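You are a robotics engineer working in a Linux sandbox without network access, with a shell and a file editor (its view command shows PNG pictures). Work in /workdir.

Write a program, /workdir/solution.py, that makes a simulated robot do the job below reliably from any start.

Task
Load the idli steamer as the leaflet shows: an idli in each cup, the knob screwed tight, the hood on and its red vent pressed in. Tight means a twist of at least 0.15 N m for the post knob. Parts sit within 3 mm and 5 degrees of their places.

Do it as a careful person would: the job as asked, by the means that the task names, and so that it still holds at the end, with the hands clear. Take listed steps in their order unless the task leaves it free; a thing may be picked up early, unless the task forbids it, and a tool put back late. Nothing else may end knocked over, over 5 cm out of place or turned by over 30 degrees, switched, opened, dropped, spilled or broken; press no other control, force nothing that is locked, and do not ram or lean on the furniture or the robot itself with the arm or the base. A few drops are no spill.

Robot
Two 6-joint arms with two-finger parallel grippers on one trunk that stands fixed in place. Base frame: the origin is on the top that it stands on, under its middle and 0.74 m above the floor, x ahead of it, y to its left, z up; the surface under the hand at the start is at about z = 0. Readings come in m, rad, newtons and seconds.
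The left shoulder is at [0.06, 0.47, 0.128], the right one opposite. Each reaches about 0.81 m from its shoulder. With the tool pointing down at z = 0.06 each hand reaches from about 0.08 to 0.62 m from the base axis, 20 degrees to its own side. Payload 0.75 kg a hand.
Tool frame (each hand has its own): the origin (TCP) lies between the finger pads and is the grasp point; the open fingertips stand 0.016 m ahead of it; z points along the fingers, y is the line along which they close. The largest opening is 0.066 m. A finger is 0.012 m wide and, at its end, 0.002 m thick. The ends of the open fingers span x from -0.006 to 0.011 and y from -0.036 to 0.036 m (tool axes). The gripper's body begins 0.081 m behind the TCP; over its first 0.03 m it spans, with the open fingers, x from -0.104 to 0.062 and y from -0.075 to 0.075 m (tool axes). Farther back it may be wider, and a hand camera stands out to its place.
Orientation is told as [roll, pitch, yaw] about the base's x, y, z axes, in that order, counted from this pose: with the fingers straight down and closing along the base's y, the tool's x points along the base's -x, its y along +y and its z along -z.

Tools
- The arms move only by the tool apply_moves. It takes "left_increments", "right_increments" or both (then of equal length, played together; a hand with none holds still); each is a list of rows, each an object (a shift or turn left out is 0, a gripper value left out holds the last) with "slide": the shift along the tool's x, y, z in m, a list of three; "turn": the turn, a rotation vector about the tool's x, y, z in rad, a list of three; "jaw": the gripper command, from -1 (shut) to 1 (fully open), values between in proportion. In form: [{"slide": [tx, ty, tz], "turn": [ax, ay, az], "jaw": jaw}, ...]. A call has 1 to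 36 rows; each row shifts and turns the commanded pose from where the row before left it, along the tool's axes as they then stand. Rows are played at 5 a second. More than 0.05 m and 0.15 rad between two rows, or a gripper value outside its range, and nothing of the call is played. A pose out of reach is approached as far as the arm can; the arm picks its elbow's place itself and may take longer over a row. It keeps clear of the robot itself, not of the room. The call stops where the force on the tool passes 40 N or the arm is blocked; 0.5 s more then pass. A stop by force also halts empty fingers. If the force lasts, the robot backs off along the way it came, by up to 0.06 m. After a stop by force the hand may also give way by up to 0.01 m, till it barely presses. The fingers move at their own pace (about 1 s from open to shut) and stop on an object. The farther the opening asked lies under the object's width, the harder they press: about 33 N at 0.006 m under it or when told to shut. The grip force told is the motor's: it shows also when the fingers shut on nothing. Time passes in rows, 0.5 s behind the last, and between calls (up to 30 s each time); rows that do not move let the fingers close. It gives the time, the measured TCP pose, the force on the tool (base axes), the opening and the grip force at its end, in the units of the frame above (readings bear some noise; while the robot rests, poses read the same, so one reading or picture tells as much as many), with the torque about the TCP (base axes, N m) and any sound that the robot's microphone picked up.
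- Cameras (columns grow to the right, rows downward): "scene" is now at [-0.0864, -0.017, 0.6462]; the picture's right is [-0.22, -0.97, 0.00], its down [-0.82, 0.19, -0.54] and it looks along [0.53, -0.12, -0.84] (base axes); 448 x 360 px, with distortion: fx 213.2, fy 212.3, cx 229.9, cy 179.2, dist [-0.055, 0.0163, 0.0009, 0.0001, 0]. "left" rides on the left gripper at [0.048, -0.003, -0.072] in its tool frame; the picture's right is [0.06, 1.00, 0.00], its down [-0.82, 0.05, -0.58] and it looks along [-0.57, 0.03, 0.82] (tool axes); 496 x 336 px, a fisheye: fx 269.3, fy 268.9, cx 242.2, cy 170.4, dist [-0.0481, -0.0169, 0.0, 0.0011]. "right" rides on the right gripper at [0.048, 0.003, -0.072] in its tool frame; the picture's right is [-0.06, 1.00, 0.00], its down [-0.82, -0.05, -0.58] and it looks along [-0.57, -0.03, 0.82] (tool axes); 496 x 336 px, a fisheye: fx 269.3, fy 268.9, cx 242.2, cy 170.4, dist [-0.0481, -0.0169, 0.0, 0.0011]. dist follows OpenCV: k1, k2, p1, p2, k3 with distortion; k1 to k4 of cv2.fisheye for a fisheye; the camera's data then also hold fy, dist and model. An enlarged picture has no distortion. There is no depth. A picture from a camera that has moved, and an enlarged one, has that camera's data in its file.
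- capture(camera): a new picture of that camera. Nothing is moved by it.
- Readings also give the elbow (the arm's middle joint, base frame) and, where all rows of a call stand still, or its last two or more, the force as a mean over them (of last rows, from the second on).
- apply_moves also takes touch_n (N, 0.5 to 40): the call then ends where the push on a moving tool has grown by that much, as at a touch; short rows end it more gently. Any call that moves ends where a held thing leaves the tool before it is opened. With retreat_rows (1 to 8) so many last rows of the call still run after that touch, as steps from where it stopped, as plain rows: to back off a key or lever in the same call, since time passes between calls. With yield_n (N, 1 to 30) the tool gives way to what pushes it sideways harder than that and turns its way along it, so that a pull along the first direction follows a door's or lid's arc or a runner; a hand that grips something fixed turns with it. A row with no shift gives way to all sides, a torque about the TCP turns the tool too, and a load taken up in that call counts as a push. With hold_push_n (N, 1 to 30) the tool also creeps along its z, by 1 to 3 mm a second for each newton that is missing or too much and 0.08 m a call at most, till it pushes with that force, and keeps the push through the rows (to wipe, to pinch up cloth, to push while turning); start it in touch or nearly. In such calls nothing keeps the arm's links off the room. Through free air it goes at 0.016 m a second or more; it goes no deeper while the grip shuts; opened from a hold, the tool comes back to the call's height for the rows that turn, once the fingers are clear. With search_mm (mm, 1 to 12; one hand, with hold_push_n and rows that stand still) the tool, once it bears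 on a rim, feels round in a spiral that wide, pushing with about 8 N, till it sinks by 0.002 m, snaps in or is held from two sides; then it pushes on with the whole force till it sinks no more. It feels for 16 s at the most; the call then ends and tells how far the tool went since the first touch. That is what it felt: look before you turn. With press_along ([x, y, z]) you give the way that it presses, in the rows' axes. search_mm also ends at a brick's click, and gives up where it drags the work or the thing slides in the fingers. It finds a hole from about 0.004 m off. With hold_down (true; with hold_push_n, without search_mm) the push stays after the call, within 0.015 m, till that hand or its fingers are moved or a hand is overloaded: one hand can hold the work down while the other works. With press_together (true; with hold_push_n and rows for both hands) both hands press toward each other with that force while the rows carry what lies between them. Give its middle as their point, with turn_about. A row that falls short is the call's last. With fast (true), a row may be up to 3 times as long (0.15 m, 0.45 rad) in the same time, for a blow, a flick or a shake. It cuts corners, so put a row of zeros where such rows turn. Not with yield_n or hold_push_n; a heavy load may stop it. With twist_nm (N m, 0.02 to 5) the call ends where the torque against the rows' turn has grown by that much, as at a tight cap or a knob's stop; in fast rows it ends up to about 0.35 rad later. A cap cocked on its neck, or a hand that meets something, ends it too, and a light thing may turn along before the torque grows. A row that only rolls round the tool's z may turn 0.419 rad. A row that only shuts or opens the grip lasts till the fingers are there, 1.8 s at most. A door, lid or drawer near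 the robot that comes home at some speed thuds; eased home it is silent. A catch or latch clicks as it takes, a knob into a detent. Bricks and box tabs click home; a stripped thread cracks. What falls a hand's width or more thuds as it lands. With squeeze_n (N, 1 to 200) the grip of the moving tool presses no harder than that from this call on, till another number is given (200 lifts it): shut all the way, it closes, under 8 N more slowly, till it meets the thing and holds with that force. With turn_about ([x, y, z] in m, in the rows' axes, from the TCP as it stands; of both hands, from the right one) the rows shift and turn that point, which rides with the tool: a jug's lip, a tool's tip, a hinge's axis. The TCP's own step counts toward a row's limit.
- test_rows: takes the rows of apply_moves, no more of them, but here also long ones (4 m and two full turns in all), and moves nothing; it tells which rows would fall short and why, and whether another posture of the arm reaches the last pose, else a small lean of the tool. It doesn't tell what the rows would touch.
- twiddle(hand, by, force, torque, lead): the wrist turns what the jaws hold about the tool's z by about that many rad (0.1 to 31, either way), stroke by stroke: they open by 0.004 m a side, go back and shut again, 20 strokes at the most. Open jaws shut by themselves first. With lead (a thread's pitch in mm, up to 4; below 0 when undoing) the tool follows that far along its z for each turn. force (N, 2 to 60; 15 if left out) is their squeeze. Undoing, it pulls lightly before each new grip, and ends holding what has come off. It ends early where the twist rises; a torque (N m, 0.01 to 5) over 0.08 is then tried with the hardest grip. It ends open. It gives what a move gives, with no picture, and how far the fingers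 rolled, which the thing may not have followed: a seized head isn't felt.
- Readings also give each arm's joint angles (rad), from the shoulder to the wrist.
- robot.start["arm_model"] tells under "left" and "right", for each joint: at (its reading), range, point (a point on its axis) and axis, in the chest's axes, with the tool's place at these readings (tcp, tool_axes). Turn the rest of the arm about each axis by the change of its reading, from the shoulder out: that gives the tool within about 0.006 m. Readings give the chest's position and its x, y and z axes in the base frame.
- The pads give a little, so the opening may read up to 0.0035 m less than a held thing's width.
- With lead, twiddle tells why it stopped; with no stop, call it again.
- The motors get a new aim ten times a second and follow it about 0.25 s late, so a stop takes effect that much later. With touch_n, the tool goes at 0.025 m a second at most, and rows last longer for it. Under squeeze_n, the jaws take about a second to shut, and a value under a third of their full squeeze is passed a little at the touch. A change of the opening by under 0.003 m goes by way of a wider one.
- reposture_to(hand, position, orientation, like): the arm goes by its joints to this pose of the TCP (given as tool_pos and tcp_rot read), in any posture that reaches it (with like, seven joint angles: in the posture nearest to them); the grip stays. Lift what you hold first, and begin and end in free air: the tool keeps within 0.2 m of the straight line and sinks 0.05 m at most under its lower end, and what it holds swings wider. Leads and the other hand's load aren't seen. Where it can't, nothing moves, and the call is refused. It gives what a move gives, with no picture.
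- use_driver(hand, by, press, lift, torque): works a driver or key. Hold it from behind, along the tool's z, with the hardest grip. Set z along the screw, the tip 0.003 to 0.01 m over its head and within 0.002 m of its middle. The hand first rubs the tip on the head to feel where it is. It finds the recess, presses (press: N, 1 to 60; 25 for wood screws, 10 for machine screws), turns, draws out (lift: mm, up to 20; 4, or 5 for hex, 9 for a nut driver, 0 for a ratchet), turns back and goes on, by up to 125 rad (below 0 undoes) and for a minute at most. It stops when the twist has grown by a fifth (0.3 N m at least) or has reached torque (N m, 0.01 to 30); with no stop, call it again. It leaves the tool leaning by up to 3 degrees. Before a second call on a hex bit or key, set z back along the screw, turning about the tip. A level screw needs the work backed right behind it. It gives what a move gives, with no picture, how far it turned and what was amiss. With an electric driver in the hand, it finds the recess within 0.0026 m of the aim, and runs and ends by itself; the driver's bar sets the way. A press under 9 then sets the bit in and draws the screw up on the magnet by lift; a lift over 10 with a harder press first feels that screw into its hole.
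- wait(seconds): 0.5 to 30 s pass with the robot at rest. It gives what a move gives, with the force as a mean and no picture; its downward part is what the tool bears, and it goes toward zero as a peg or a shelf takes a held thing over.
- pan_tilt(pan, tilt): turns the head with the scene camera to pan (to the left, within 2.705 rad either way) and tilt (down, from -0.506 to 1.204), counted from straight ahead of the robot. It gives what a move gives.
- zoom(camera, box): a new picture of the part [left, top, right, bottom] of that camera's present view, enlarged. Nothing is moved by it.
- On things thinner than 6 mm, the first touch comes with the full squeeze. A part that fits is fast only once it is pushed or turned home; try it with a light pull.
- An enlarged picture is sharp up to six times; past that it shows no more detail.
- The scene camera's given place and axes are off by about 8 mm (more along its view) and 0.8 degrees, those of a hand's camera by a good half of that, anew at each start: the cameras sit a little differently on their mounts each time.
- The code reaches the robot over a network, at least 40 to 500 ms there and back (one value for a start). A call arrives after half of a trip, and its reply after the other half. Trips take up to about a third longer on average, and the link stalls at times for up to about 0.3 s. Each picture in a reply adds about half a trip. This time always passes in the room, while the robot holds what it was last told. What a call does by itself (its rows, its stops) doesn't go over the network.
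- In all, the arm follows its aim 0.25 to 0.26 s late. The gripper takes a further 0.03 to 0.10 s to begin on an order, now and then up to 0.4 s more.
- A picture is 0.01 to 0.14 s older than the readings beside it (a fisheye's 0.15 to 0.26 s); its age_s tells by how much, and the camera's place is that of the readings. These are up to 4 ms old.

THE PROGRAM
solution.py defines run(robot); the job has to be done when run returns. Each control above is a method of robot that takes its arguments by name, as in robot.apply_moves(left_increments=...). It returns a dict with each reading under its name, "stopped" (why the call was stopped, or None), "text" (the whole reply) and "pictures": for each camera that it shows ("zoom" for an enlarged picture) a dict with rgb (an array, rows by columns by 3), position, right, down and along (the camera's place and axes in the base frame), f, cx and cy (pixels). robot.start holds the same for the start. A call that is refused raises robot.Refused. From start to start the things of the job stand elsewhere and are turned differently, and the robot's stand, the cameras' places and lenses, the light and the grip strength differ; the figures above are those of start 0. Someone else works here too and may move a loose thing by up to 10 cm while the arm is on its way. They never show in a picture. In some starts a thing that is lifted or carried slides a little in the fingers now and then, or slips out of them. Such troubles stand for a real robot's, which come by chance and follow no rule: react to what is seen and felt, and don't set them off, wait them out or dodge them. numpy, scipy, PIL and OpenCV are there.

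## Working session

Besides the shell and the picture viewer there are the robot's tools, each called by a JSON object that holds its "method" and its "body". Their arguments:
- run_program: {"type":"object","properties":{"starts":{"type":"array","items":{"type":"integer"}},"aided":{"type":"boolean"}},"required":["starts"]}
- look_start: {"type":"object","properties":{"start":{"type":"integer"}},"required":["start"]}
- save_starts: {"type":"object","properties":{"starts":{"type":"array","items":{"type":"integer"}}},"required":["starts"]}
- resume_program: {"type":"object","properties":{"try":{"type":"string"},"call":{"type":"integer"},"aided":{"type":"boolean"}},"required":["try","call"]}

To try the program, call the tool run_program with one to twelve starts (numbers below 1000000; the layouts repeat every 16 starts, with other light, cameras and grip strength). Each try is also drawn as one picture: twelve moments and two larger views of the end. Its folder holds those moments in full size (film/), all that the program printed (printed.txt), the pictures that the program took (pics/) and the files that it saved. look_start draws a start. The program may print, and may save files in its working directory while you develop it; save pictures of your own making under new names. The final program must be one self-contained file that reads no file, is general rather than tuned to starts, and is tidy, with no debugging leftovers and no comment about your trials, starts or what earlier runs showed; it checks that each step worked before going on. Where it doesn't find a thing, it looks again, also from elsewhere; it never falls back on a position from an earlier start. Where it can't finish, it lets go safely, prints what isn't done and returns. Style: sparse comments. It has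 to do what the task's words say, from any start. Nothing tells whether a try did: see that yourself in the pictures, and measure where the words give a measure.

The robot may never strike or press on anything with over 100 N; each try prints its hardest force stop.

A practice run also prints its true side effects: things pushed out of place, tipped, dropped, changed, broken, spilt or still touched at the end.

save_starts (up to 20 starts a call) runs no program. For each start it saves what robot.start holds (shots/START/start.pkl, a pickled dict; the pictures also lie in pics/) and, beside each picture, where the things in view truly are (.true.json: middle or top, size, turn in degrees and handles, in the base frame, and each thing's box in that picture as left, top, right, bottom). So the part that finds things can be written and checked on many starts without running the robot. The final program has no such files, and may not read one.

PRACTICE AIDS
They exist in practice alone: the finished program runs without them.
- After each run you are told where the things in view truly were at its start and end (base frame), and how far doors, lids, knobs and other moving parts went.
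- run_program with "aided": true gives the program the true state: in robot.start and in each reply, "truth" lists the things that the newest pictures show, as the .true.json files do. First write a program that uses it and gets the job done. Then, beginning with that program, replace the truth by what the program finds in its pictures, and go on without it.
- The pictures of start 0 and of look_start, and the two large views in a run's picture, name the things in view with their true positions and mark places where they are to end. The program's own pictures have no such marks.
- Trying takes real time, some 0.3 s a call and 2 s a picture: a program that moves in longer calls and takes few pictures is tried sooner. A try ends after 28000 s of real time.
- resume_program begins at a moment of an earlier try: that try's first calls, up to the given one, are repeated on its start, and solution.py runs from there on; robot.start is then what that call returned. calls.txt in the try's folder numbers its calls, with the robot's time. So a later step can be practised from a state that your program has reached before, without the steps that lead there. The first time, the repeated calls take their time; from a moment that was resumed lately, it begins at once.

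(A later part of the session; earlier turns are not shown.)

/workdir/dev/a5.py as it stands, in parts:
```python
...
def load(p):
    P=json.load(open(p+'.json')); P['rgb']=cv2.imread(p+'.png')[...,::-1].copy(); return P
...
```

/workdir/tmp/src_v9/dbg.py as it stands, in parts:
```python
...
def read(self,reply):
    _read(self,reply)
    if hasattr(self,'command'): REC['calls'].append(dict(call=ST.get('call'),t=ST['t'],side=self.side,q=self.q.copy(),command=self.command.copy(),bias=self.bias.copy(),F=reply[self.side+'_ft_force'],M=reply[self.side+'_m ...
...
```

{"method": "run_program", "body": {"starts": [240,241,242,243,244,245,246,247]}}

```text
start 240: the program ran to its end; ended at 983 s after 532 calls; force stops 0; side effects: none; picture: runs/042_start240/film.png
truly, at the start (base frame, m): steamer dish middle [0.4, -0.222, 0.079], turned -95.0 degrees; idli mould middle [0.279, -0.04, 0.021], turned -90.0 degrees; idli middle [0.307, -0.391, 0.015], turned -17.0 degrees; idli middle [0.185, -0.346, 0.013], turned -63.0 degrees; idli middle [0.496, -0.427, 0.013], turned 153.0 degrees; idli mould middle [0.3, 0.117, 0.021], turned -55.0 degrees; idli middle [0.119, -0.229, 0.011], turned -82.0 degrees; idli middle [0.34, -0.465, 0.015], turned -90.0 degrees; idli middle [0.41, -0.541, 0.015], turned 166.0 degrees; idli mould middle [0.469, 0.123, 0.021], turned -97.0 degrees; idli middle [0.405, -0.385, 0.015], turned 92.0 degrees; idli middle [0.418, -0.465, 0.015], turned -90.0 degrees; idli middle [0.028, -0.307, 0.011], turned -42.0 degrees; steamer hood middle [0.51, -0.05, 0.088], turned -90.0 degrees; post knob middle [0.249, -0.161, 0.011], turned 43.0 degrees; steam vent middle [0.534, -0.34, 0.012], turned -64.0 degrees
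truly, at the end (base frame, m): steamer dish middle [0.395, -0.227, 0.079], turned -98.0 degrees; idli mould middle [0.39, -0.226, 0.041], turned -98.0 degrees; idli middle [0.422, -0.193, 0.118], turned 5.0 degrees; idli middle [0.412, -0.267, 0.034], turned -123.0 degrees; idli middle [0.352, -0.219, 0.034], turned -171.0 degrees; idli mould middle [0.389, -0.226, 0.083], turned -99.0 degrees; idli middle [0.412, -0.267, 0.118], turned -180.0 degrees; idli middle [0.352, -0.221, 0.076], turned -65.0 degrees; idli middle [0.422, -0.194, 0.034], turned 88.0 degrees; idli mould middle [0.389, -0.226, 0.125], turned -99.0 degrees; idli middle [0.411, -0.266, 0.076], turned 63.0 degrees; idli middle [0.352, -0.22, 0.118], turned -170.0 degrees; steamer hood middle [0.395, -0.227, 0.11], turned -101.0 degrees; post knob middle [0.395, -0.227, 0.157], turned 35.0 degrees; steam vent middle [0.395, -0.227, 0.2], turned -23.0 degrees; tap seal middle [0.32, 0.465, 0.013], turned -90.0 degrees

start 241: the program ran to its end; ended at 949 s after 552 calls; force stops 0; side effects: none; picture: runs/042_start241/film.png
truly, at the start (base frame, m): steamer dish middle [0.375, -0.16, 0.079], turned -90.0 degrees; idli mould middle [0.279, 0.01, 0.021], turned -90.0 degrees; idli middle [0.521, -0.497, 0.011], turned -162.0 degrees; idli middle [0.24, -0.46, 0.015], turned 162.0 degrees; idli middle [0.065, -0.185, 0.011], turned -143.0 degrees; idli mould middle [0.3, 0.167, 0.021], turned -55.0 degrees; idli middle [0.512, -0.184, 0.011], turned 76.0 degrees; idli middle [0.264, -0.324, 0.015], turned -99.0 degrees; idli middle [0.44, -0.392, 0.015], turned -91.0 degrees; idli mould middle [0.463, 0.194, 0.021], turned -100.0 degrees; idli middle [0.338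, -0.416, 0.015], turned 102.0 degrees; idli middle [0.528, -0.375, 0.011], turned -79.0 degrees; idli middle [0.412, -0.311, 0.016], turned -141.0 degrees; steamer hood middle [0.51, 0.0, 0.088], turned -90.0 degrees; post knob middle [0.221, -0.097, 0.011], turned -2.0 degrees; steam vent middle [0.157, -0.087, 0.012], turned 61.0 degrees
truly, at the end (base frame, m): steamer dish middle [0.369, -0.167, 0.079], turned -92.0 degrees; idli mould middle [0.363, -0.168, 0.041], turned -92.0 degrees; idli middle [0.389, -0.206, 0.034], turned -93.0 degrees; idli middle [0.393, -0.13, 0.118], turned 55.0 degrees; idli middle [0.388, -0.205, 0.118], turned -154.0 degrees; idli mould middle [0.363, -0.167, 0.083], turned -92.0 degrees; idli middle [0.325, -0.166, 0.076], turned 89.0 degrees; idli middle [0.388, -0.206, 0.076], turned -27.0 degrees; idli mould middle [0.372, -0.162, 0.125], turned 147.0 degrees; idli middle [0.327, -0.165, 0.118], turned 124.0 degrees; idli middle [0.326, -0.166, 0.034], turned -38.0 degrees; steamer hood middle [0.368, -0.168, 0.11], turned -91.0 degrees; post knob middle [0.369, -0.167, 0.157], turned -43.0 degrees; steam vent middle [0.368, -0.168, 0.2], turned 32.0 degrees; steel platter middle [0.34, -0.415, 0.006], turned -90.0 degrees; filter lid middle [0.305, 0.345, 0.014], turned -90.0 degrees

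start 242: the program ran to its end; ended at 1082 s after 725 calls; force stops 0; side effects: none; picture: runs/042_start242/film.png
truly, at the start (base frame, m): steamer dish middle [0.322, -0.121, 0.079], turned -91.0 degrees; idli mould middle [0.229, 0.06, 0.021], turned -90.0 degrees; idli middle [0.185, -0.292, 0.015], turned 106.0 degrees; idli middle [0.467, -0.184, 0.011], turned -126.0 degrees; idli middle [0.301, -0.485, 0.016], turned 91.0 degrees; idli mould middle [0.25, 0.217, 0.021], turned -55.0 degrees; idli middle [0.284, -0.303, 0.015], turned -89.0 degrees; idli middle [0.029, -0.265, 0.011], turned -153.0 degrees; idli middle [0.35, -0.277, 0.015], turned -177.0 degrees; idli mould middle [0.415, 0.227, 0.021], turned -110.0 degrees; idli middle [0.443, -0.446, 0.013], turned -73.0 degrees; idli middle [0.321, -0.383, 0.015], turned 66.0 degrees; idli middle [0.46, -0.361, 0.011], turned -77.0 degrees; steamer hood middle [0.46, 0.05, 0.088], turned -90.0 degrees; post knob middle [0.086, -0.162, 0.011], turned -101.0 degrees; steam vent middle [0.455, -0.098, 0.012], turned -118.0 degrees
truly, at the end (base frame, m): steamer dish middle [0.316, -0.129, 0.079], turned -93.0 degrees; idli mould middle [0.31, -0.129, 0.041], turned -95.0 degrees; idli middle [0.333, -0.169, 0.076], turned 41.0 degrees; idli middle [0.34, -0.096, 0.034], turned 103.0 degrees; idli middle [0.274, -0.122, 0.118], turned 123.0 degrees; idli mould middle [0.31, -0.129, 0.083], turned -96.0 degrees; idli middle [0.273, -0.126, 0.076], turned -94.0 degrees; idli middle [0.343, -0.095, 0.118], turned -5.0 degrees; idli middle [0.34, -0.095, 0.076], turned -116.0 degrees; idli mould middle [0.31, -0.128, 0.125], turned -99.0 degrees; idli middle [0.272,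 -0.125, 0.034], turned -6.0 degrees; idli middle [0.331, -0.17, 0.118], turned 123.0 degrees; idli middle [0.335, -0.169, 0.034], turned -35.0 degrees; steamer hood middle [0.316, -0.13, 0.11], turned -93.0 degrees; post knob middle [0.316, -0.129, 0.157], turned -146.0 degrees; steam vent middle [0.316, -0.13, 0.2], turned -58.0 degrees
screw knob: the knob is not to be seen on the post
screw knob: the knob is not to be seen on the post

start 243: the program ran to its end; ended at 1050 s after 603 calls; force stops 0; side effects: none; picture: runs/042_start243/film.png
truly, at the start (base frame, m): steamer dish middle [0.345, -0.12, 0.079], turned -91.0 degrees; idli mould middle [0.242, 0.058, 0.021], turned -89.0 degrees; idli middle [0.206, -0.35, 0.015], turned -96.0 degrees; idli middle [0.366, -0.449, 0.015], turned 34.0 degrees; idli middle [0.055, -0.177, 0.011], turned 95.0 degrees; idli mould middle [0.25, 0.217, 0.021], turned -55.0 degrees; idli middle [0.085, -0.298, 0.011], turned 143.0 degrees; idli middle [0.29, -0.365, 0.015], turned -90.0 degrees; idli middle [0.227, -0.446, 0.015], turned 25.0 degrees; idli mould middle [0.419, 0.264, 0.021], turned -98.0 degrees; idli middle [-0.009, -0.317, 0.011], turned 121.0 degrees; idli middle [0.368, -0.365, 0.015], turned -90.0 degrees; idli middle [0.466, -0.334, 0.011], turned 35.0 degrees; steamer hood middle [0.46, 0.05, 0.088], turned -90.0 degrees; post knob middle [0.484, -0.147, 0.011], turned -91.0 degrees; steam vent middle [0.092, -0.028, 0.012], turned -61.0 degrees
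truly, at the end (base frame, m): steamer dish middle [0.345, -0.12, 0.079], turned -92.0 degrees; idli mould middle [0.339, -0.119, 0.041], turned -92.0 degrees; idli middle [0.369, -0.083, 0.118], turned 119.0 degrees; idli middle [0.303, -0.117, 0.076], turned 32.0 degrees; idli mould middle [0.339, -0.119, 0.083], turned -93.0 degrees; idli middle [0.302, -0.117, 0.034], turned -173.0 degrees; idli middle [0.365, -0.158, 0.118], turned -24.0 degrees; idli middle [0.301, -0.117, 0.118], turned 142.0 degrees; idli mould middle [0.348, -0.115, 0.125], turned 147.0 degrees; idli middle [0.366, -0.157, 0.034], turned -3.0 degrees; idli middle [0.365, -0.156, 0.076], turned -26.0 degrees; idli middle [0.367, -0.084, 0.034], turned -145.0 degrees; steamer hood middle [0.344, -0.12, 0.11], turned -91.0 degrees; post knob middle [0.345, -0.12, 0.157], turned -6.0 degrees; steam vent middle [0.344, -0.12, 0.2], turned -127.0 degrees; filter lid middle [0.255, 0.395, 0.014], turned -90.0 degrees

start 244: the program ran to its end; ended at 1287 s after 638 calls; force stops 0; side effects: none; picture: runs/042_start244/film.png
truly, at the start (base frame, m): steamer dish middle [0.375, -0.11, 0.079], turned -90.0 degrees; idli mould middle [0.279, 0.06, 0.021], turned -90.0 degrees; idli middle [0.058, -0.322, 0.011], turned -55.0 degrees; idli middle [0.258, -0.412, 0.015], turned -57.0 degrees; idli middle [0.153, -0.352, 0.011], turned -173.0 degrees; idli mould middle [0.3, 0.217, 0.021], turned -55.0 degrees; idli middle [0.51, -0.208, 0.011], turned -8.0 degrees; idli middle [0.287, -0.277, 0.015], turned 163.0 degrees; idli middle [0.394, -0.276, 0.015], turned 161.0 degrees; idli mould middle [0.465, 0.227, 0.021], turned -110.0 degrees; idli middle [0.519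, -0.429, 0.011], turned 66.0 degrees; idli middle [0.52, -0.297, 0.011], turned 71.0 degrees; idli middle [0.419, -0.461, 0.015], turned 2.0 degrees; steamer hood middle [0.51, 0.05, 0.088], turned -90.0 degrees; post knob middle [0.144, -0.241, 0.011], turned 142.0 degrees; steam vent middle [0.529, -0.145, 0.012], turned -178.0 degrees
truly, at the end (base frame, m): steamer dish middle [0.357, -0.125, 0.079], turned -88.0 degrees; idli mould middle [0.351, -0.126, 0.041], turned -88.0 degrees; idli middle [0.379, -0.161, 0.118], turned 179.0 degrees; idli middle [0.315, -0.125, 0.118], turned -29.0 degrees; idli middle [0.379, -0.086, 0.118], turned 29.0 degrees; idli mould middle [0.351, -0.126, 0.083], turned -88.0 degrees; idli middle [0.38, -0.161, 0.034], turned 30.0 degrees; idli middle [0.378, -0.088, 0.076], turned -139.0 degrees; idli middle [0.313, -0.127, 0.034], turned -175.0 degrees; idli mould middle [0.36, -0.121, 0.125], turned 152.0 degrees; idli middle [0.315, -0.128, 0.076], turned 136.0 degrees; idli middle [0.381, -0.162, 0.076], turned 71.0 degrees; steamer hood middle [0.358, -0.125, 0.11], turned -107.0 degrees; post knob middle [0.357, -0.125, 0.157], turned 107.0 degrees; steam vent middle [0.358, -0.125, 0.2], turned -157.0 degrees; filter lid middle [0.305, 0.395, 0.014], turned -90.0 degrees
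fill cup: the idli is not where it was
fill cup: the right arm was stopped: stopped in row 5 (right hand): the held thing left the tool; the commanded pose is now the measured one
put aside: the idli is not in the fingers
fill cup: the idli is not where it was

start 245: the program ran to its end; ended at 992 s after 590 calls; force stops 0; side effects: none; picture: runs/042_start245/film.png
truly, at the start (base frame, m): steamer dish middle [0.375, -0.16, 0.079], turned -90.0 degrees; idli mould middle [0.279, 0.01, 0.021], turned -90.0 degrees; idli middle [0.245, -0.327, 0.015], turned -89.0 degrees; idli middle [0.219, -0.496, 0.016], turned -56.0 degrees; idli middle [0.099, -0.174, 0.011], turned -145.0 degrees; idli mould middle [0.3, 0.167, 0.021], turned -55.0 degrees; idli middle [0.398, -0.335, 0.015], turned -149.0 degrees; idli middle [0.167, -0.294, 0.013], turned -114.0 degrees; idli middle [0.316, -0.453, 0.015], turned -84.0 degrees; idli mould middle [0.467, 0.193, 0.021], turned -97.0 degrees; idli middle [0.509, -0.406, 0.011], turned 97.0 degrees; idli middle [0.408, -0.472, 0.015], turned -101.0 degrees; idli middle [0.511, -0.536, 0.011], turned -57.0 degrees; steamer hood middle [0.51, 0.0, 0.088], turned -90.0 degrees; post knob middle [0.23, -0.152, 0.011], turned -37.0 degrees; steam vent middle [0.522, -0.194, 0.012], turned -12.0 degrees
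truly, at the end (base frame, m): steamer dish middle [0.371, -0.161, 0.079], turned -91.0 degrees; idli mould middle [0.365, -0.162, 0.041], turned -91.0 degrees; idli middle [0.392, -0.2, 0.034], turned -134.0 degrees; idli middle [0.394, -0.123, 0.118], turned -154.0 degrees; idli mould middle [0.365, -0.162, 0.083], turned -91.0 degrees; idli middle [0.392, -0.199, 0.076], turned -98.0 degrees; idli middle [0.329, -0.161, 0.118], turned 170.0 degrees; idli middle [0.391, -0.199, 0.118], turned -101.0 degrees; idli mould middle [0.374, -0.156, 0.125], turned 148.0 degrees; idli middle [0.329, -0.161, 0.034], turned 135.0 degrees; idli middle [0.328, -0.16, 0.076], turned -26.0 degrees; idli middle [0.394, -0.125, 0.034], turned -153.0 degrees; steamer hood middle [0.37, -0.162, 0.11], turned -94.0 degrees; post knob middle [0.371, -0.161, 0.157], turned -141.0 degrees; steam vent middle [0.37, -0.162, 0.2], turned -72.0 degrees; steel platter middle [0.32, -0.402, 0.006], turned -89.0 degrees
fill cup: the right arm was stopped: stopped in row 4 (right hand): the held thing left the tool; the commanded pose is now the measured one
put aside: the idli is not in the fingers

start 246: the program ran to its end; ended at 1026 s after 565 calls; force stops 0; side effects: none; picture: runs/042_start246/film.png
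truly, at the start (base frame, m): steamer dish middle [0.325, -0.11, 0.079], turned -90.0 degrees; idli mould middle [0.229, 0.06, 0.021], turned -90.0 degrees; idli middle [0.308, -0.277, 0.015], turned 50.0 degrees; idli middle [0.084, -0.164, 0.011], turned 148.0 degrees; idli middle [0.014, -0.262, 0.011], turned -161.0 degrees; idli mould middle [0.25, 0.217, 0.021], turned -55.0 degrees; idli middle [0.459, -0.258, 0.011], turned 5.0 degrees; idli middle [0.29, -0.365, 0.015], turned -90.0 degrees; idli middle [0.393, -0.442, 0.015], turned -118.0 degrees; idli mould middle [0.42, 0.244, 0.021], turned -102.0 degrees; idli middle [0.445, -0.35, 0.013], turned -29.0 degrees; idli middle [0.135, -0.305, 0.013], turned 71.0 degrees; idli middle [0.472, -0.108, 0.011], turned 14.0 degrees; steamer hood middle [0.46, 0.05, 0.088], turned -90.0 degrees; post knob middle [0.076, -0.071, 0.011], turned -108.0 degrees; steam vent middle [0.155, -0.077, 0.012], turned -151.0 degrees
truly, at the end (base frame, m): steamer dish middle [0.321, -0.117, 0.079], turned -91.0 degrees; idli mould middle [0.315, -0.117, 0.041], turned -91.0 degrees; idli middle [0.344, -0.081, 0.076], turned 98.0 degrees; idli middle [0.278, -0.116, 0.076], turned 93.0 degrees; idli middle [0.279, -0.115, 0.118], turned -142.0 degrees; idli mould middle [0.323, -0.122, 0.083], turned 29.0 degrees; idli middle [0.343, -0.154, 0.034], turned 42.0 degrees; idli middle [0.343, -0.154, 0.118], turned -28.0 degrees; idli middle [0.342, -0.154, 0.076], turned -38.0 degrees; idli mould middle [0.324, -0.112, 0.125], turned 148.0 degrees; idli middle [0.278, -0.116, 0.034], turned -12.0 degrees; idli middle [0.344, -0.079, 0.118], turned -105.0 degrees; steamer hood middle [0.321, -0.117, 0.11], turned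 -91.0 degrees; post knob middle [0.321, -0.117, 0.157], turned -67.0 degrees; steam vent middle [0.321, -0.117, 0.2], turned -151.0 degrees; filter lid middle [0.255, 0.395, 0.014], turned -90.0 degrees

start 247: the program ran to its end; ended at 1017 s after 621 calls; force stops 0; side effects: none; picture: runs/042_start247/film.png
truly, at the start (base frame, m): steamer dish middle [0.325, -0.11, 0.079], turned -90.0 degrees; idli mould middle [0.229, 0.06, 0.021], turned -90.0 degrees; idli middle [0.325, -0.452, 0.015], turned 159.0 degrees; idli middle [0.182, -0.068, 0.011], turned -178.0 degrees; idli middle [0.012, -0.227, 0.011], turned -124.0 degrees; idli mould middle [0.25, 0.217, 0.021], turned -55.0 degrees; idli middle [0.467, -0.32, 0.011], turned -25.0 degrees; idli middle [0.29, -0.365, 0.015], turned -90.0 degrees; idli middle [0.194, -0.426, 0.015], turned 74.0 degrees; idli mould middle [0.415, 0.227, 0.021], turned -110.0 degrees; idli middle [0.101, -0.181, 0.011], turned 64.0 degrees; idli middle [0.446, -0.416, 0.013], turned -23.0 degrees; idli middle [0.298, -0.283, 0.015], turned -170.0 degrees; steamer hood middle [0.46, 0.05, 0.088], turned -90.0 degrees; post knob middle [0.083, -0.078, 0.011], turned -36.0 degrees; steam vent middle [0.336, 0.06, 0.012], turned 33.0 degrees
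truly, at the end (base frame, m): steamer dish middle [0.321, -0.114, 0.079], turned -91.0 degrees; idli mould middle [0.316, -0.114, 0.041], turned -91.0 degrees; idli middle [0.342, -0.151, 0.118], turned -119.0 degrees; idli middle [0.278, -0.112, 0.118], turned 167.0 degrees; idli mould middle [0.316, -0.114, 0.083], turned -92.0 degrees; idli middle [0.342, -0.152, 0.034], turned 16.0 degrees; idli middle [0.344, -0.078, 0.076], turned -25.0 degrees; idli middle [0.345, -0.076, 0.118], turned -46.0 degrees; idli mould middle [0.325, -0.109, 0.125], turned 148.0 degrees; idli middle [0.278, -0.112, 0.076], turned 12.0 degrees; idli middle [0.278, -0.112, 0.034], turned 35.0 degrees; idli middle [0.342, -0.151, 0.076], turned -117.0 degrees; steamer hood middle [0.321, -0.115, 0.11], turned -87.0 degrees; post knob middle [0.321, -0.114, 0.157], turned -101.0 degrees; steam vent middle [0.321, -0.115, 0.2], turned 89.0 degrees; filter lid middle [0.255, 0.395, 0.014], turned -90.0 degrees
```

```bash
cd /workdir && dev/lg 042 242 "> check_tier" 400 200 | awk '/> set_knob/{f=1} f' | grep -v -E " press |detect|snapshot" | cut -c1-175 | head -100; grep "top askew" runs/042_start242/dbg.txt | cut -c1-120
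```

```text
 577.1  > set_knob
 577.1   > take right knob[  87. -163.    0.]  
 581.2    go right at [  86.7 -162.6   72. ] yaw 80 tilt -0 off [ 3.7 -1.9  2.5]
 581.2    f195_sight green share 0.96/0.96 n 79 at [  85.2 -163.1   -1.1] moved [-0.1 -0.6 -1.1] lean 0.1 turned 0.0
 589.6    look_at_load slid 1.3 middle in tool [-1.  -0.   9.4] rot [ 0.1 -0. ] F [ 0.5  0.1 -2.6] w 26.8
 593.3   go right at [ 320.8 -121.4  213.5] yaw 51 tilt -0 off [-3.5  2.4  0.3]
 593.3   look_at_load slid 0.3 middle in tool [-1.   0.   9.3] rot [-0.8  0.1] F [-2.3 -3.8 -1.7] w 26.8
 593.3   f198_sight orange share 0.92/0.92 n 183 at [ 321.7 -119.8  104.8] moved [0.3 1.  0.4] lean 0.1 turned -0.4
 598.5    look_at_load slid 0.6 middle in tool [-0.8  0.   8.8] rot [-0.7  0.2] F [1.2 0.2 2. ] w 26.8
 598.5   aim off [-0.2 -0.1  1.2] [0.2 0.3 0.1] F [1.2 0.2 2. ] w 26.8
 600.2   lower to 153.6 off [ 0.5 -0.3 -0.5] [-0.2  0.3 -0.3] F [-0.7 -0.8 10.3] w 26.8
 600.2  > screw_knob
 609.1   roll q6 2.08 Mz 0.06 F [ 1.8  2.2 17.8] w 26.8 tcp [ 321.7 -120.4  173.3] []
 613.0   roll q6 2.69 Mz 0.03 F [ 2.4  4.4 16.1] w 26.8 tcp [ 321.9 -120.3  173.1] []
 618.9   roll q6 -2.70 Mz 0.02 F [2.2 2.  0.6] w 53.7 tcp [ 322.8 -120.4  172. ] []
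 618.9   f200_sight green share 0.99/0.99 n 80 at [ 321.5 -120.7  152.9] moved [-0.2 -0.   0.6] lean 0.3 turned -0.0
 631.3   roll q6 -0.61 Mz 0.04 F [ 2.   2.1 12.2] w 27.8 tcp [ 321.8 -119.7  173.9] []
 640.2   roll q6 1.47 Mz 0.03 F [-0.5 -0.1 11.4] w 27.7 tcp [ 322.5 -120.9  169.5] []
 646.1   roll q6 2.69 Mz 0.03 F [-1.4 -0.5 10.9] w 27.6 tcp [ 321.9 -121.3  166.4] []
 652.1   roll q6 -2.70 Mz -0.01 F [-0.7  0.   0. ] w 53.8 tcp [ 322.5 -121.5  166.9] []
 652.1   f201_sight green share 0.74/0.58 n 69 at [ 321.  -120.5  142.6] moved [-1.1  0.1  0.5] lean 0.8 turned -0.0
 671.3   roll q6 -0.61 Mz 0.08 F [2.7 3.8 4.1] w 26.2 tcp [ 321.7 -120.3  162.6] []
 679.5      ## apply_moves stopped in row 18 (right hand): the torque grew by the amount asked; the commanded pose is now the measured one stopped in row 18 (right hand): the 
 679.5   roll q6 0.36 Mz -0.03 F [-1.  -1.2  1.6] w 26.2 tcp [ 322.9 -121.8  162.2] []
 684.2   roll q6 -2.69 Mz -0.01 F [0.8 1.1 0.7] w 53.7 tcp [ 322.7 -121.4  162.2] []
 684.2   f202_sight green share 0.67/0.53 n 69 at [ 321.1 -123.2  140.5] moved [-1.  -0.8  0.5] lean 1.4 turned -0.0
 684.2   !! TROUBLE the knob is not to be seen on the post
 684.2  > recover
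 686.8   > survey
 695.5    go right at [ 300. -470.  300.] yaw -0 tilt -0 off [ 2.8 -1.  -2.1]
 695.5  > set_knob
 695.5   > survey
 701.3    go right at [ 323.  -117.9  245.2] yaw 53 tilt -5 off [-4.9  1.2  2.8]
 701.3    f203_sight orange share 0.59/0.59 n 239 at [ 320.6 -122.2  104.8] moved [-0.4 -1.6 -0. ] lean 0.5 turned -5.5
 701.3    f204_sight green share 0.58/0.39 n 81 at [ 320.8 -122.4   -0.3] moved [-0.1 -0.1 -1.2] lean 0.2 turned -0.0
 701.3     steamer [ 320.7 -122.3   -0.3] yaw 28.8 top askew [-5.7] true [] []
 701.3  > screw_knob
 702.9   go right at [ 322.  -121.   221.5] yaw 53 tilt -0 off [-1.6  1.6 -2.3]
 704.0   f205_sight green share 1.00/1.00 n 80 at [ 321.3 -122.1  150.8] moved [-0.7 -1.1  1.2] lean 0.3 turned -0.0
 708.1   roll q6 -2.70 Mz 0.01 F [0.4 0.  0.3] w 53.6 tcp [ 322.1 -123.2  171.6] []
 708.1   f206_sight green share 1.00/1.00 n 79 at [ 320.6 -122.8  151.4] moved [-0.8 -0.7  0.6] lean 0.2 turned -0.0
 712.5   roll q6 -2.68 Mz 0.03 F [0.5 2.5 8.8] w 27.1 tcp [ 319.4 -123.3  175.4] []
 713.2   roll q6 -2.65 Mz 0.02 F [0.8 1.6 6.1] w 27.1 tcp [ 319.4 -123.3  175.4] []
 714.0   roll q6 -2.62 Mz 0.06 F [0.8 1.  5.4] w 27.1 tcp [ 319.3 -123.3  175.6] []
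 714.7   roll q6 -2.59 Mz 0.05 F [ 1.3  2.4 11. ] w 27.1 tcp [ 319.5 -123.1  175.5] []
 715.5   roll q6 -2.56 Mz 0.03 F [-0.9 -0.9  3.1] w 27.1 tcp [ 319.4 -123.1  175.5] []
 716.2   roll q6 -2.53 Mz 0.06 F [-1.4 -1.1  2.5] w 27.1 tcp [ 319.4 -123.1  175.5] []
 717.0   roll q6 -2.50 Mz 0.02 F [2.  1.8 5.5] w 27.1 tcp [ 319.4 -123.1  175.5] []
 717.8   roll q6 -2.47 Mz 0.06 F [0.7 1.7 3.4] w 27.1 tcp [ 319.4 -123.1  175.5] []
 718.5   roll q6 -2.44 Mz 0.05 F [1.  1.4 3.2] w 27.1 tcp [ 319.4 -123.1  175.5] []
 719.2   roll q6 -2.41 Mz 0.04 F [ 0.2 -0.7  1. ] w 27.1 tcp [ 319.2 -123.3  175.5] []
 720.0   roll q6 -2.38 Mz 0.06 F [2.7 2.1 7.3] w 27.1 tcp [ 319.2 -123.3  175.5] []
 720.8   roll q6 -2.34 Mz 0.04 F [1.7 2.6 4.9] w 27.1 tcp [ 319.1 -123.1  175.5] []
 721.5   roll q6 -2.32 Mz 0.02 F [2.5 3.2 6.8] w 27.1 tcp [ 319.2 -123.   175.5] []
 722.3   roll q6 -2.29 Mz 0.03 F [1.4 2.1 5.4] w 27.1 tcp [ 319.1 -122.9  175.5] []
 723.0   roll q6 -2.26 Mz 0.05 F [-0.6 -0.5  1.7] w 27.1 tcp [ 319.  -123.   175.6] []
 723.8   roll q6 -2.23 Mz 0.00 F [2.4 2.9 9.4] w 27.1 tcp [ 319.3 -123.   175.4] []
 724.5   roll q6 -2.20 Mz 0.04 F [0.3 0.1 1.6] w 27.1 tcp [ 319.2 -123.1  175.6] []
 725.3   roll q6 -2.17 Mz 0.01 F [2.9 2.2 5.5] w 27.1 tcp [ 319.1 -123.   175.6] []
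 726.0   roll q6 -2.14 Mz 0.05 F [1.  1.3 7.2] w 27.1 tcp [ 319.  -123.   175.4] []
 726.8   roll q6 -2.11 Mz 0.03 F [0.4 0.6 2.3] w 27.1 tcp [ 319.  -122.9  175.6] []
 727.5   roll q6 -2.08 Mz 0.03 F [0.  0.1 1.9] w 27.1 tcp [ 319.  -122.9  175.6] []
 728.4   roll q6 -2.04 Mz 0.07 F [1.2 2.6 5.6] w 27.1 tcp [ 319.  -122.9  175.6] []
 737.3   roll q6 0.05 Mz 0.08 F [4.  4.  6.5] w 27.1 tcp [ 321.3 -122.4  174.8] []
 746.2   roll q6 2.14 Mz 0.04 F [ 0.2 -0.6  9.1] w 27.0 tcp [ 320.6 -125.   173.8] []
 749.9   roll q6 2.69 Mz 0.06 F [-0.1 -0.2  9.6] w 27.0 tcp [ 319.8 -124.5  173.9] []
 755.8   roll q6 -2.70 Mz 0.00 F [2.2 3.8 0.8] w 54.1 tcp [ 319.9 -122.9  175.2] []
 755.8   f207_sight green share 0.99/0.99 n 80 at [ 319.3 -123.6  149.9] moved [-0.9 -0.8  0.4] lean 0.3 turned -0.0
 772.8   roll q6 -0.61 Mz 0.01 F [ 4.4  5.  10.1] w 27.6 tcp [ 319.9 -122.8  171.3] []
 781.7   roll q6 1.48 Mz -0.01 F [-0.6 -2.  10. ] w 27.6 tcp [ 320.9 -124.8  168. ] []
 787.6   roll q6 2.69 Mz 0.02 F [-0.9  0.1  7.1] w 26.7 tcp [ 319.7 -125.5  162.6] []
 793.5   roll q6 -2.69 Mz -0.02 F [ 0.2 -0.7 -0.7] w 53.8 tcp [ 319.7 -124.3  162.6] []
 793.5   f208_sight green share 0.68/0.48 n 72 at [ 319.4 -124.1  138.7] moved [-0.3  1.   0.4] lean 0.8 turned -0.0
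 793.5   !! TROUBLE the knob is not to be seen on the post
 793.5  > recover
 795.7   > survey
 804.5    go right at [ 300. -470.  300.] yaw -0 tilt -0 off [ 3.2  0.7 -3.4]
 804.5  > set_knob
 804.5   > survey
 810.2    go right at [ 321.  -120.8  243.9] yaw 53 tilt -5 off [-3.1  0.4  5.8]
 810.2    f209_sight orange share 0.56/0.56 n 263 at [ 319.9 -123.3  104.8] moved [0.8 0.2 1.2] lean 0.4 turned -0.0
 810.2    f210_sight green share 0.60/0.40 n 82 at [ 320.2 -123.4   -0.3] moved [ 0.1  0.  -1.2] lean 0.3 turned 0.0
 810.2     steamer [ 320.1 -123.2   -0.3] yaw 28.8 top askew [-5.8] true [] []
 810.2  > screw_knob
 811.8   go right at [ 320.6 -122.7  221.5] yaw 53 tilt -0 off [ 0.1  1.6 -2.6]
 813.0   f211_sight green share 1.00/1.00 n 80 at [ 319.7 -123.   149. ] moved [-0.9 -0.3 -0.6] lean 0.3 turned 0.0
 817.0   roll q6 -2.69 Mz -0.02 F [4.6 3.6 1.5] w 53.6 tcp [ 319.2 -125.   169.7] []
 817.0   f212_sight green share 1.00/1.00 n 79 at [ 319.3 -123.6  149.3] moved [-0.4 -0.6  0.3] lean 0.2 turned -0.0
 824.2   roll q6 -2.67 Mz 0.01 F [ 3.5  3.5 11.6] w 27.8 tcp [ 318.6 -124.4  173.4] []
 825.0   roll q6 -2.63 Mz 0.05 F [0.4 0.2 7.9] w 27.8 tcp [ 318.5 -124.1  173.8] []
 825.7   roll q6 -2.61 Mz 0.04 F [1.9 2.5 8.6] w 27.8 tcp [ 318.4 -124.3  173.4] []
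 826.5   roll q6 -2.58 Mz 0.03 F [1.1 1.1 6.6] w 27.8 tcp [ 318.5 -124.4  173.4] []
 827.2   roll q6 -2.55 Mz 0.01 F [ 0.9  2.2 11.5] w 27.8 tcp [ 318.7 -124.2  173.4] []
 828.0   roll q6 -2.51 Mz 0.05 F [1.4 1.  8.2] w 27.8 tcp [ 318.4 -124.1  173.8] []
 828.7   roll q6 -2.49 Mz 0.07 F [0.6 1.7 4.8] w 27.8 tcp [ 318.5 -124.4  173.4] []
 829.5   roll q6 -2.46 Mz 0.07 F [ 2.9  3.  10.5] w 27.8 tcp [ 318.6 -124.2  173.6] []
 830.2   roll q6 -2.43 Mz 0.08 F [0.3 1.  5.3] w 27.8 tcp [ 318.5 -124.4  173.6] []
 831.0   roll q6 -2.39 Mz 0.01 F [2.  2.1 5.9] w 27.8 tcp [ 318.3 -124.2  173.6] []
 831.7   roll q6 -2.37 Mz 0.02 F [2.1 1.7 5. ] w 27.8 tcp [ 318.1 -124.1  173.6] []
 832.5   roll q6 -2.33 Mz 0.06 F [1.5 0.4 4.6] w 27.8 tcp [ 318.1 -124.4  173.6] []
  89.6     steamer [ 321.8 -120.6    0.1] yaw 22.9 top askew [] true [] []
 143.1     steamer [ 322.  -120.7    0.6] yaw 28.8 top askew [] true [] []
 276.3     steamer [ 322.4 -120.3    0.4] yaw 28.8 top askew [-0.3] true [] []
 286.3     steamer [ 322.3 -119.7    0.4] yaw 28.8 top askew [-0.3] true [] []
 411.8     steamer [ 322.4 -120.1    0.4] yaw 28.8 top askew [-0.2] true [] []
 450.1     steamer [ 321.3 -119.5    0.1] yaw 28.8 top askew [-0.1] true [] []
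 577.1     steamer [ 321.4 -120.7    0.5] yaw 28.8 top askew [0.1] true [] []
 701.3     steamer [ 320.7 -122.3   -0.3] yaw 28.8 top askew [-5.7] true [] []
 810.2     steamer [ 320.1 -123.2   -0.3] yaw 28.8 top askew [-5.8] true [] []
 976.8     steamer [ 314.8 -128.8    0. ] yaw 28.8 top askew [-7.4] true [] []
```

```bash
cd /workdir && cat > dev/k30.py <<'E'
import glob,re,sys
for d in sorted(glob.glob('runs/0[234]*_start*')):
    if len(sys.argv)>1 and d[5:8]<sys.argv[1]: continue
    try: L=open(d+'/dbg.txt').read().split('\n')
    except: continue
    out=[];on=False;last=None;first=None
    def flush():
        global first,last
        if first: out.append('%.0f>%.0f(w%.1f)'%(first[0],last[0],first[1]))
        first=last=None
    for l in L:
        if '> screw_knob' in l: on=True
        if '> put_hood' in l: on=False
        if not on: continue
        m=re.search(r'(press|roll).* w ([\d.]+) tcp \[ *([-\d.]+) +([-\d.]+) +([-\d.]+)',l)
        if m:
            w,z=float(m[2]),float(m[5])
            if w<35:
                if first is None: first=(z,w)
                last=(z,w)
        m=re.search(r'sight green.* at \[ *([-\d.]+) +([-\d.]+) +([-\d.]+)',l)
        if m: flush(); out.append('[%.1f]'%float(m[3]))
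    flush()
    if out: print(d[5:].replace('start',''),' '.join(out))
E
python3 dev/k30.py 030 | cut -c1-230
```

```text
032_1006 174>173(w27.2) [153.2] 176>174(w27.5) [152.0] 175>173(w27.4) [151.1] 175>173(w26.8) [149.5] 172>170(w27.7) [149.1] 172>170(w27.0) [147.9] 171>170(w27.5) [146.9] 171>170(w27.2) [146.0] 168>168(w27.5)
032_1018 170>171(w27.2) [153.8]
032_1024 176>174(w27.0) [153.2] 176>174(w27.6) [152.1] 174>173(w26.9) [151.2] 174>172(w27.6) [149.6] 174>173(w26.8) [148.5] 172>171(w27.3) [147.7] 171>169(w27.1) [146.8] 170>170(w27.1) [146.3] 169>169(w26.9)
032_1039 175>175(w27.2) [153.1] 175>173(w27.7) [151.8] 175>174(w26.7) [151.2] 174>172(w27.7) [149.6] 173>172(w26.8) [148.8] 171>170(w27.6) [147.9] 171>169(w27.2) [146.6] 169>169(w27.5) [146.4] 167>167(w27.0)
032_1048 175>174(w27.0) [152.8] 174>172(w27.9) [152.0] 174>172(w27.0) [150.8] 175>173(w27.7) [149.5] 173>171(w27.4) [148.7] 172>170(w27.4) [147.5] 171>169(w27.6) [146.3] 169>169(w27.4) [146.0] 168>166(w27.3)
032_1058 175>174(w26.7) [152.7] 176>174(w27.2) [151.9] 174>172(w27.2) [150.3] 173>171(w27.0) [149.4] 173>172(w27.6) [148.6] 172>171(w26.8) [147.5] 171>169(w27.5) [146.3] 170>170(w26.9) [145.9] 168>168(w27.5)
032_201 175>174(w27.3) [153.1] 175>173(w27.2) [152.1] 175>174(w26.6) [151.1] 174>173(w27.6) [150.3] 173>171(w26.9) [148.8] 172>170(w27.5) [147.7] 171>170(w26.8) [147.0] 171>170(w27.3) [146.2] 169>168(w27.6)
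032_206 173>172(w28.0) [153.6] 175>174(w27.1) [152.1] 174>173(w27.8) [150.9] 174>172(w27.4) [150.2] 173>171(w27.4) [148.9] 172>170(w27.4) [148.0] 171>169(w27.6) [147.0] 170>169(w27.6) [146.6] 169>169(w27.2)
033_1018 [153.9] [153.8] 177>175(w27.0) [152.8] 175>174(w27.5) [152.1] 175>173(w27.4) [150.9] 174>173(w27.1) [149.5] 174>172(w27.6) [149.0] 172>171(w26.8) [147.9] 171>170(w27.5) [146.7] 170>170(w26.8) [146.5] 170>170(w27.1)
034_1015 175>174(w27.6) [153.0] 176>173(w27.2) [151.7] 174>173(w27.5) [150.5] 174>172(w27.0) [149.8] 172>171(w27.4) [148.9] 171>169(w26.7) [147.5] 170>169(w27.2) [146.4] 169>168(w27.4) [145.9] 170>169(w27.3)
034_1022 175>174(w27.9) [153.5] 177>176(w26.8) [152.1] 175>173(w27.6) [150.6] 174>173(w27.1) [149.8] 172>171(w27.7) [149.0] 172>171(w27.2) [147.6] 171>169(w27.6) [146.1] 168>167(w27.5) [146.0] 170>169(w27.4)
034_209 174>171(w27.5) [153.5] 176>174(w27.5) [152.0] 176>172(w27.6) [150.9] 173>172(w27.4) [150.0] 173>172(w27.6) [148.9] 171>170(w27.1) [148.0] 172>170(w27.6) [147.2] 170>169(w26.9) [146.2] 168>167(w27.6) [146.0] 169>169(w27.1)
034_211 175>174(w27.2) [152.7] 176>174(w27.3) [151.8] 174>172(w27.3) [150.7] 175>173(w26.9) [149.8] 170>169(w27.5) [148.6] 171>170(w26.8) [147.5] 170>168(w27.5) [146.3] 169>168(w27.3) [145.9] 169>169(w27.5)
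034_212 176>174(w26.6) [153.6] 177>174(w27.7) [152.3] 174>173(w27.0) [150.9] 174>172(w27.5) [150.0] 172>171(w27.4) [148.9] 171>169(w27.3) [148.2] 171>169(w27.4) [146.7] 169>168(w27.0) [146.4] 169>168(w27.3)
034_213 176>175(w26.8) [152.7] 176>175(w27.4) [151.9] 175>175(w26.7) [150.8] 173>172(w27.5) [149.6] 173>172(w26.8) [148.5] 172>171(w27.4) [147.6] 172>170(w27.2) [146.2] 169>169(w27.1) [146.2] 168>168(w27.3)
034_214 175>175(w26.6) [153.2] 175>173(w27.8) [152.0] 173>172(w26.9) [151.3] 176>174(w27.6) [149.9] 175>173(w26.9) [149.4] 173>172(w27.7) [147.7] 171>169(w27.1) [146.8] 170>169(w27.3) [146.1] 170>169(w27.4)
034_215 176>175(w27.6) [152.9] 176>174(w27.1) [151.9] 175>173(w27.7) [151.1] 174>173(w27.4) [149.9] 174>172(w27.7) [148.8] 172>170(w27.3) [148.0] 171>170(w27.6) [146.8] 170>168(w27.6) [146.4] 170>170(w26.5)
034_219 175>174(w26.9) [152.9] 176>175(w27.3) [151.8] 174>173(w27.0) [151.1] 173>172(w27.7) [149.9] 173>171(w27.3) [149.1] 172>170(w27.9) [147.8] 170>168(w27.3) [146.8] 169>169(w27.5) [145.9] 168>167(w27.5)
034_220 176>175(w27.0) [153.6] 176>175(w27.8) [152.3] 175>174(w26.7) [150.9] 174>172(w27.3) [150.2] 173>171(w27.0) [149.1] 172>170(w27.2) [148.3] 171>169(w26.9) [147.1] 170>169(w27.2) [146.4] 169>169(w26.8)
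034_221 175>174(w27.3) [153.4] 176>174(w27.3) [152.3] 175>173(w27.4) [151.4] 174>172(w27.8) [150.3] 173>172(w27.0) [149.4] 172>170(w27.8) [148.0] 171>170(w26.9) [146.9] 171>170(w27.5) [146.7] 172>172(w26.9)
040_232 175>174(w27.2) [153.5] 175>173(w27.4) [152.3] 174>173(w26.8) [151.1] 174>172(w27.8) [150.1] 174>172(w26.8) [149.0] 172>170(w27.7) [147.7] 171>169(w27.6) [146.8] 170>170(w27.3) [146.5] 169>168(w27.6)
040_233 174>174(w27.8) [153.1] 176>174(w27.2) [152.2] 175>173(w27.7) [150.7] 177>175(w27.3) [149.6] 171>170(w27.4) [148.6] 172>171(w27.3) [148.0] 170>169(w27.1) [146.4] 169>169(w27.9) [146.4] 169>169(w27.1)
040_234 170>170(w27.6) [154.2] 177>175(w26.6) [153.3] 176>175(w27.5) [151.9] 174>173(w27.0) [151.2] 174>173(w27.5) [150.2] 173>171(w27.4) [149.0] 171>170(w27.0) [147.8] 169>169(w27.4) [147.1] 171>172(w26.9)
040_235 174>174(w27.0) [152.8] 175>173(w27.8) [151.7] 174>173(w26.5) [151.0] 174>172(w27.6) [149.4] 172>170(w27.1) [148.3] 171>169(w27.3) [147.4] 170>169(w27.4) [146.5] 169>168(w27.4) [146.0] 168>167(w27.7)
040_236 176>175(w27.0) [153.5] 176>175(w27.8) [152.5] 175>174(w26.7) [151.6] 175>173(w27.5) [150.5] 173>172(w27.2) [149.4] 172>170(w27.3) [148.1] 170>169(w27.5) [147.4] 170>170(w27.0) [146.6] 169>169(w27.2)
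040_237 174>173(w27.0) [153.3] 178>176(w27.6) [152.3] 175>173(w26.5) [151.2] 174>173(w27.8) [150.3] 173>171(w26.9) [149.1] 171>170(w27.6) [148.5] 171>170(w26.8) [147.0] 170>169(w27.4) [146.4] 169>168(w27.2)
040_238 174>173(w27.7) [152.7] 179>178(w26.7) [151.3] 174>174(w27.5) [150.4] 174>173(w26.9) [149.4] 172>170(w27.4) [148.2] 171>169(w27.5) [147.2] 171>169(w27.6) [146.5] 169>169(w27.0) [145.8] 170>169(w27.4)
040_239 174>173(w27.0) [153.8] 176>175(w27.6) [152.3] 177>176(w27.1) [151.2] 174>172(w27.5) [150.2] 173>171(w27.3) [149.1] 172>170(w27.3) [148.0] 171>169(w27.4) [147.1] 170>170(w27.1) [146.6] 170>170(w27.2)
042_240 175>174(w27.3) [153.1] 176>173(w27.4) [151.8] 175>174(w27.5) [151.0] 174>172(w27.4) [149.8] 172>170(w27.3) [148.6] 171>170(w28.0) [147.5] 170>169(w27.2) [146.4] 169>168(w27.7) [145.9] 168>168(w27.1)
042_241 174>174(w26.9) [153.6] 176>174(w27.5) [152.5] 175>174(w27.0) [151.4] 174>171(w27.4) [150.3] 172>171(w27.3) [149.1] 172>170(w27.3) [148.1] 171>169(w27.3) [146.9] 170>169(w27.5) [146.6] 169>168(w27.7)
042_242 174>173(w26.8) [152.9] 175>166(w27.9) [142.6] 165>162(w27.7) [140.5] [-0.3] [150.8] [151.4] 176>174(w27.1) [149.9] 173>163(w27.7) [138.7] [-0.3] [149.0] [149.3] 174>171(w27.8) [148.5] 171>168(w27.4) [147.2] 171>169(w27.9) 
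042_243 174>174(w26.8) [153.4] 174>173(w27.3) [152.5] 177>175(w27.3) [150.7] 174>174(w26.8) [149.8] 174>172(w27.3) [148.9] 172>171(w26.7) [147.6] 170>168(w27.6) [146.8] 169>168(w26.9) [146.5] 171>171(w27.4)
042_244 175>174(w26.9) [153.3] 176>174(w27.4) [151.9] 175>174(w26.8) [151.0] 174>172(w27.5) [150.0] 174>172(w27.3) [149.1] 172>171(w27.5) [147.5] 169>168(w27.2) [146.8] 170>170(w26.9) [145.8] 167>166(w27.6)
042_245 174>173(w27.3) [152.0] 176>174(w27.2) [151.2] 175>174(w27.1) [149.8] 173>172(w27.8) [149.1] 172>170(w26.9) [147.9] 171>170(w27.5) [146.6] 170>168(w27.3) [145.8] 169>168(w27.4) [145.5] 168>168(w27.1)
042_246 175>174(w26.8) [152.7] 176>174(w27.5) [151.5] 174>173(w27.0) [150.6] 173>172(w27.6) [149.1] 174>172(w27.4) [148.1] 171>169(w27.4) [147.5] 171>169(w27.2) [146.3] 170>169(w27.3) [145.6] 168>167(w27.3)
042_247 179>174(w27.7) [152.9] 176>174(w26.9) [152.6] 174>173(w27.4) [151.3] 172>171(w26.7) [150.1] 174>172(w27.9) [149.3] 172>170(w27.3) [148.0] 171>168(w27.5) [147.0] 169>168(w27.4) [146.2] 170>168(w27.4)
```

```bash
cd /workdir && cat > dev/k31.py <<'E'
import pickle,sys,numpy as np
def tape(d):
    f=open(f'/workdir/runs/{d}/tape.pkl','rb'); yield pickle.load(f)
    while True:
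        try: yield pickle.load(f)
        except EOFError: return
if __name__=='__main__':
  for s in range(240,248):
    it=tape(f'042_start{s}'); next(it); G=[]
    for n,k,r in it:
        if n=='apply_moves' and 'twist_nm' in k: G.append((r['right_grasp_force'],r['right_width']*1000,r['right_ft_force'][2]))
    G=np.array(G); print(s,len(G),'grip',G[:,0].min(),np.median(G[:,0]),G[:,0].max(),'Fz med/max',np.median(G[:,2]),G[:,2].max())
    if s==242: print(G.round(1).tolist())
E
python3 dev/k31.py; ls -la runs/042_start242/tape.pkl
```

```text
240 22 grip 23.2 23.9 24.4 Fz med/max 10.25 15.5
241 22 grip 27.3 27.95 28.5 Fz med/max 10.45 16.9
242 23 grip 19.6 20.0 20.5 Fz med/max 9.6 17.8
[[20.3, 26.8, 17.8], [19.7, 26.8, 16.1], [20.1, 27.8, 12.2], [19.8, 27.7, 11.4], [20.3, 27.6, 10.9], [20.1, 26.2, 4.1], [20.3, 26.2, 1.6], [20.0, 27.1, 6.5], [19.8, 27.0, 9.1], [19.6, 27.0, 9.6], [19.6, 27.6, 10.1], [20.0, 27.6, 10.0], [20.4, 26.7, 7.1], [20.1, 27.8, 8.7], [19.9, 27.8, 9.0], [20.5, 27.8, 13.1], [19.9, 27.4, 6.4], [19.8, 26.9, 9.0], [20.0, 26.9, 11.6], [20.1, 27.9, 9.8], [20.1, 27.9, 9.1], [20.5, 27.9, 13.4], [19.6, 27.0, 0.5]]
243 22 grip 32.4 33.0 33.6 Fz med/max 12.2 17.2
244 22 grip 32.2 33.0 33.5 Fz med/max 8.1 12.8
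245 22 grip 32.4 32.9 33.6 Fz med/max 10.100000000000001 14.7
246 22 grip 27.5 27.9 28.5 Fz med/max 14.15 17.0
247 22 grip 28.7 29.1 29.9 Fz med/max 11.45 15.7
-rw-r--r-- 1 agent agent 125042369 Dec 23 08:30 runs/042_start242/tape.pkl
```

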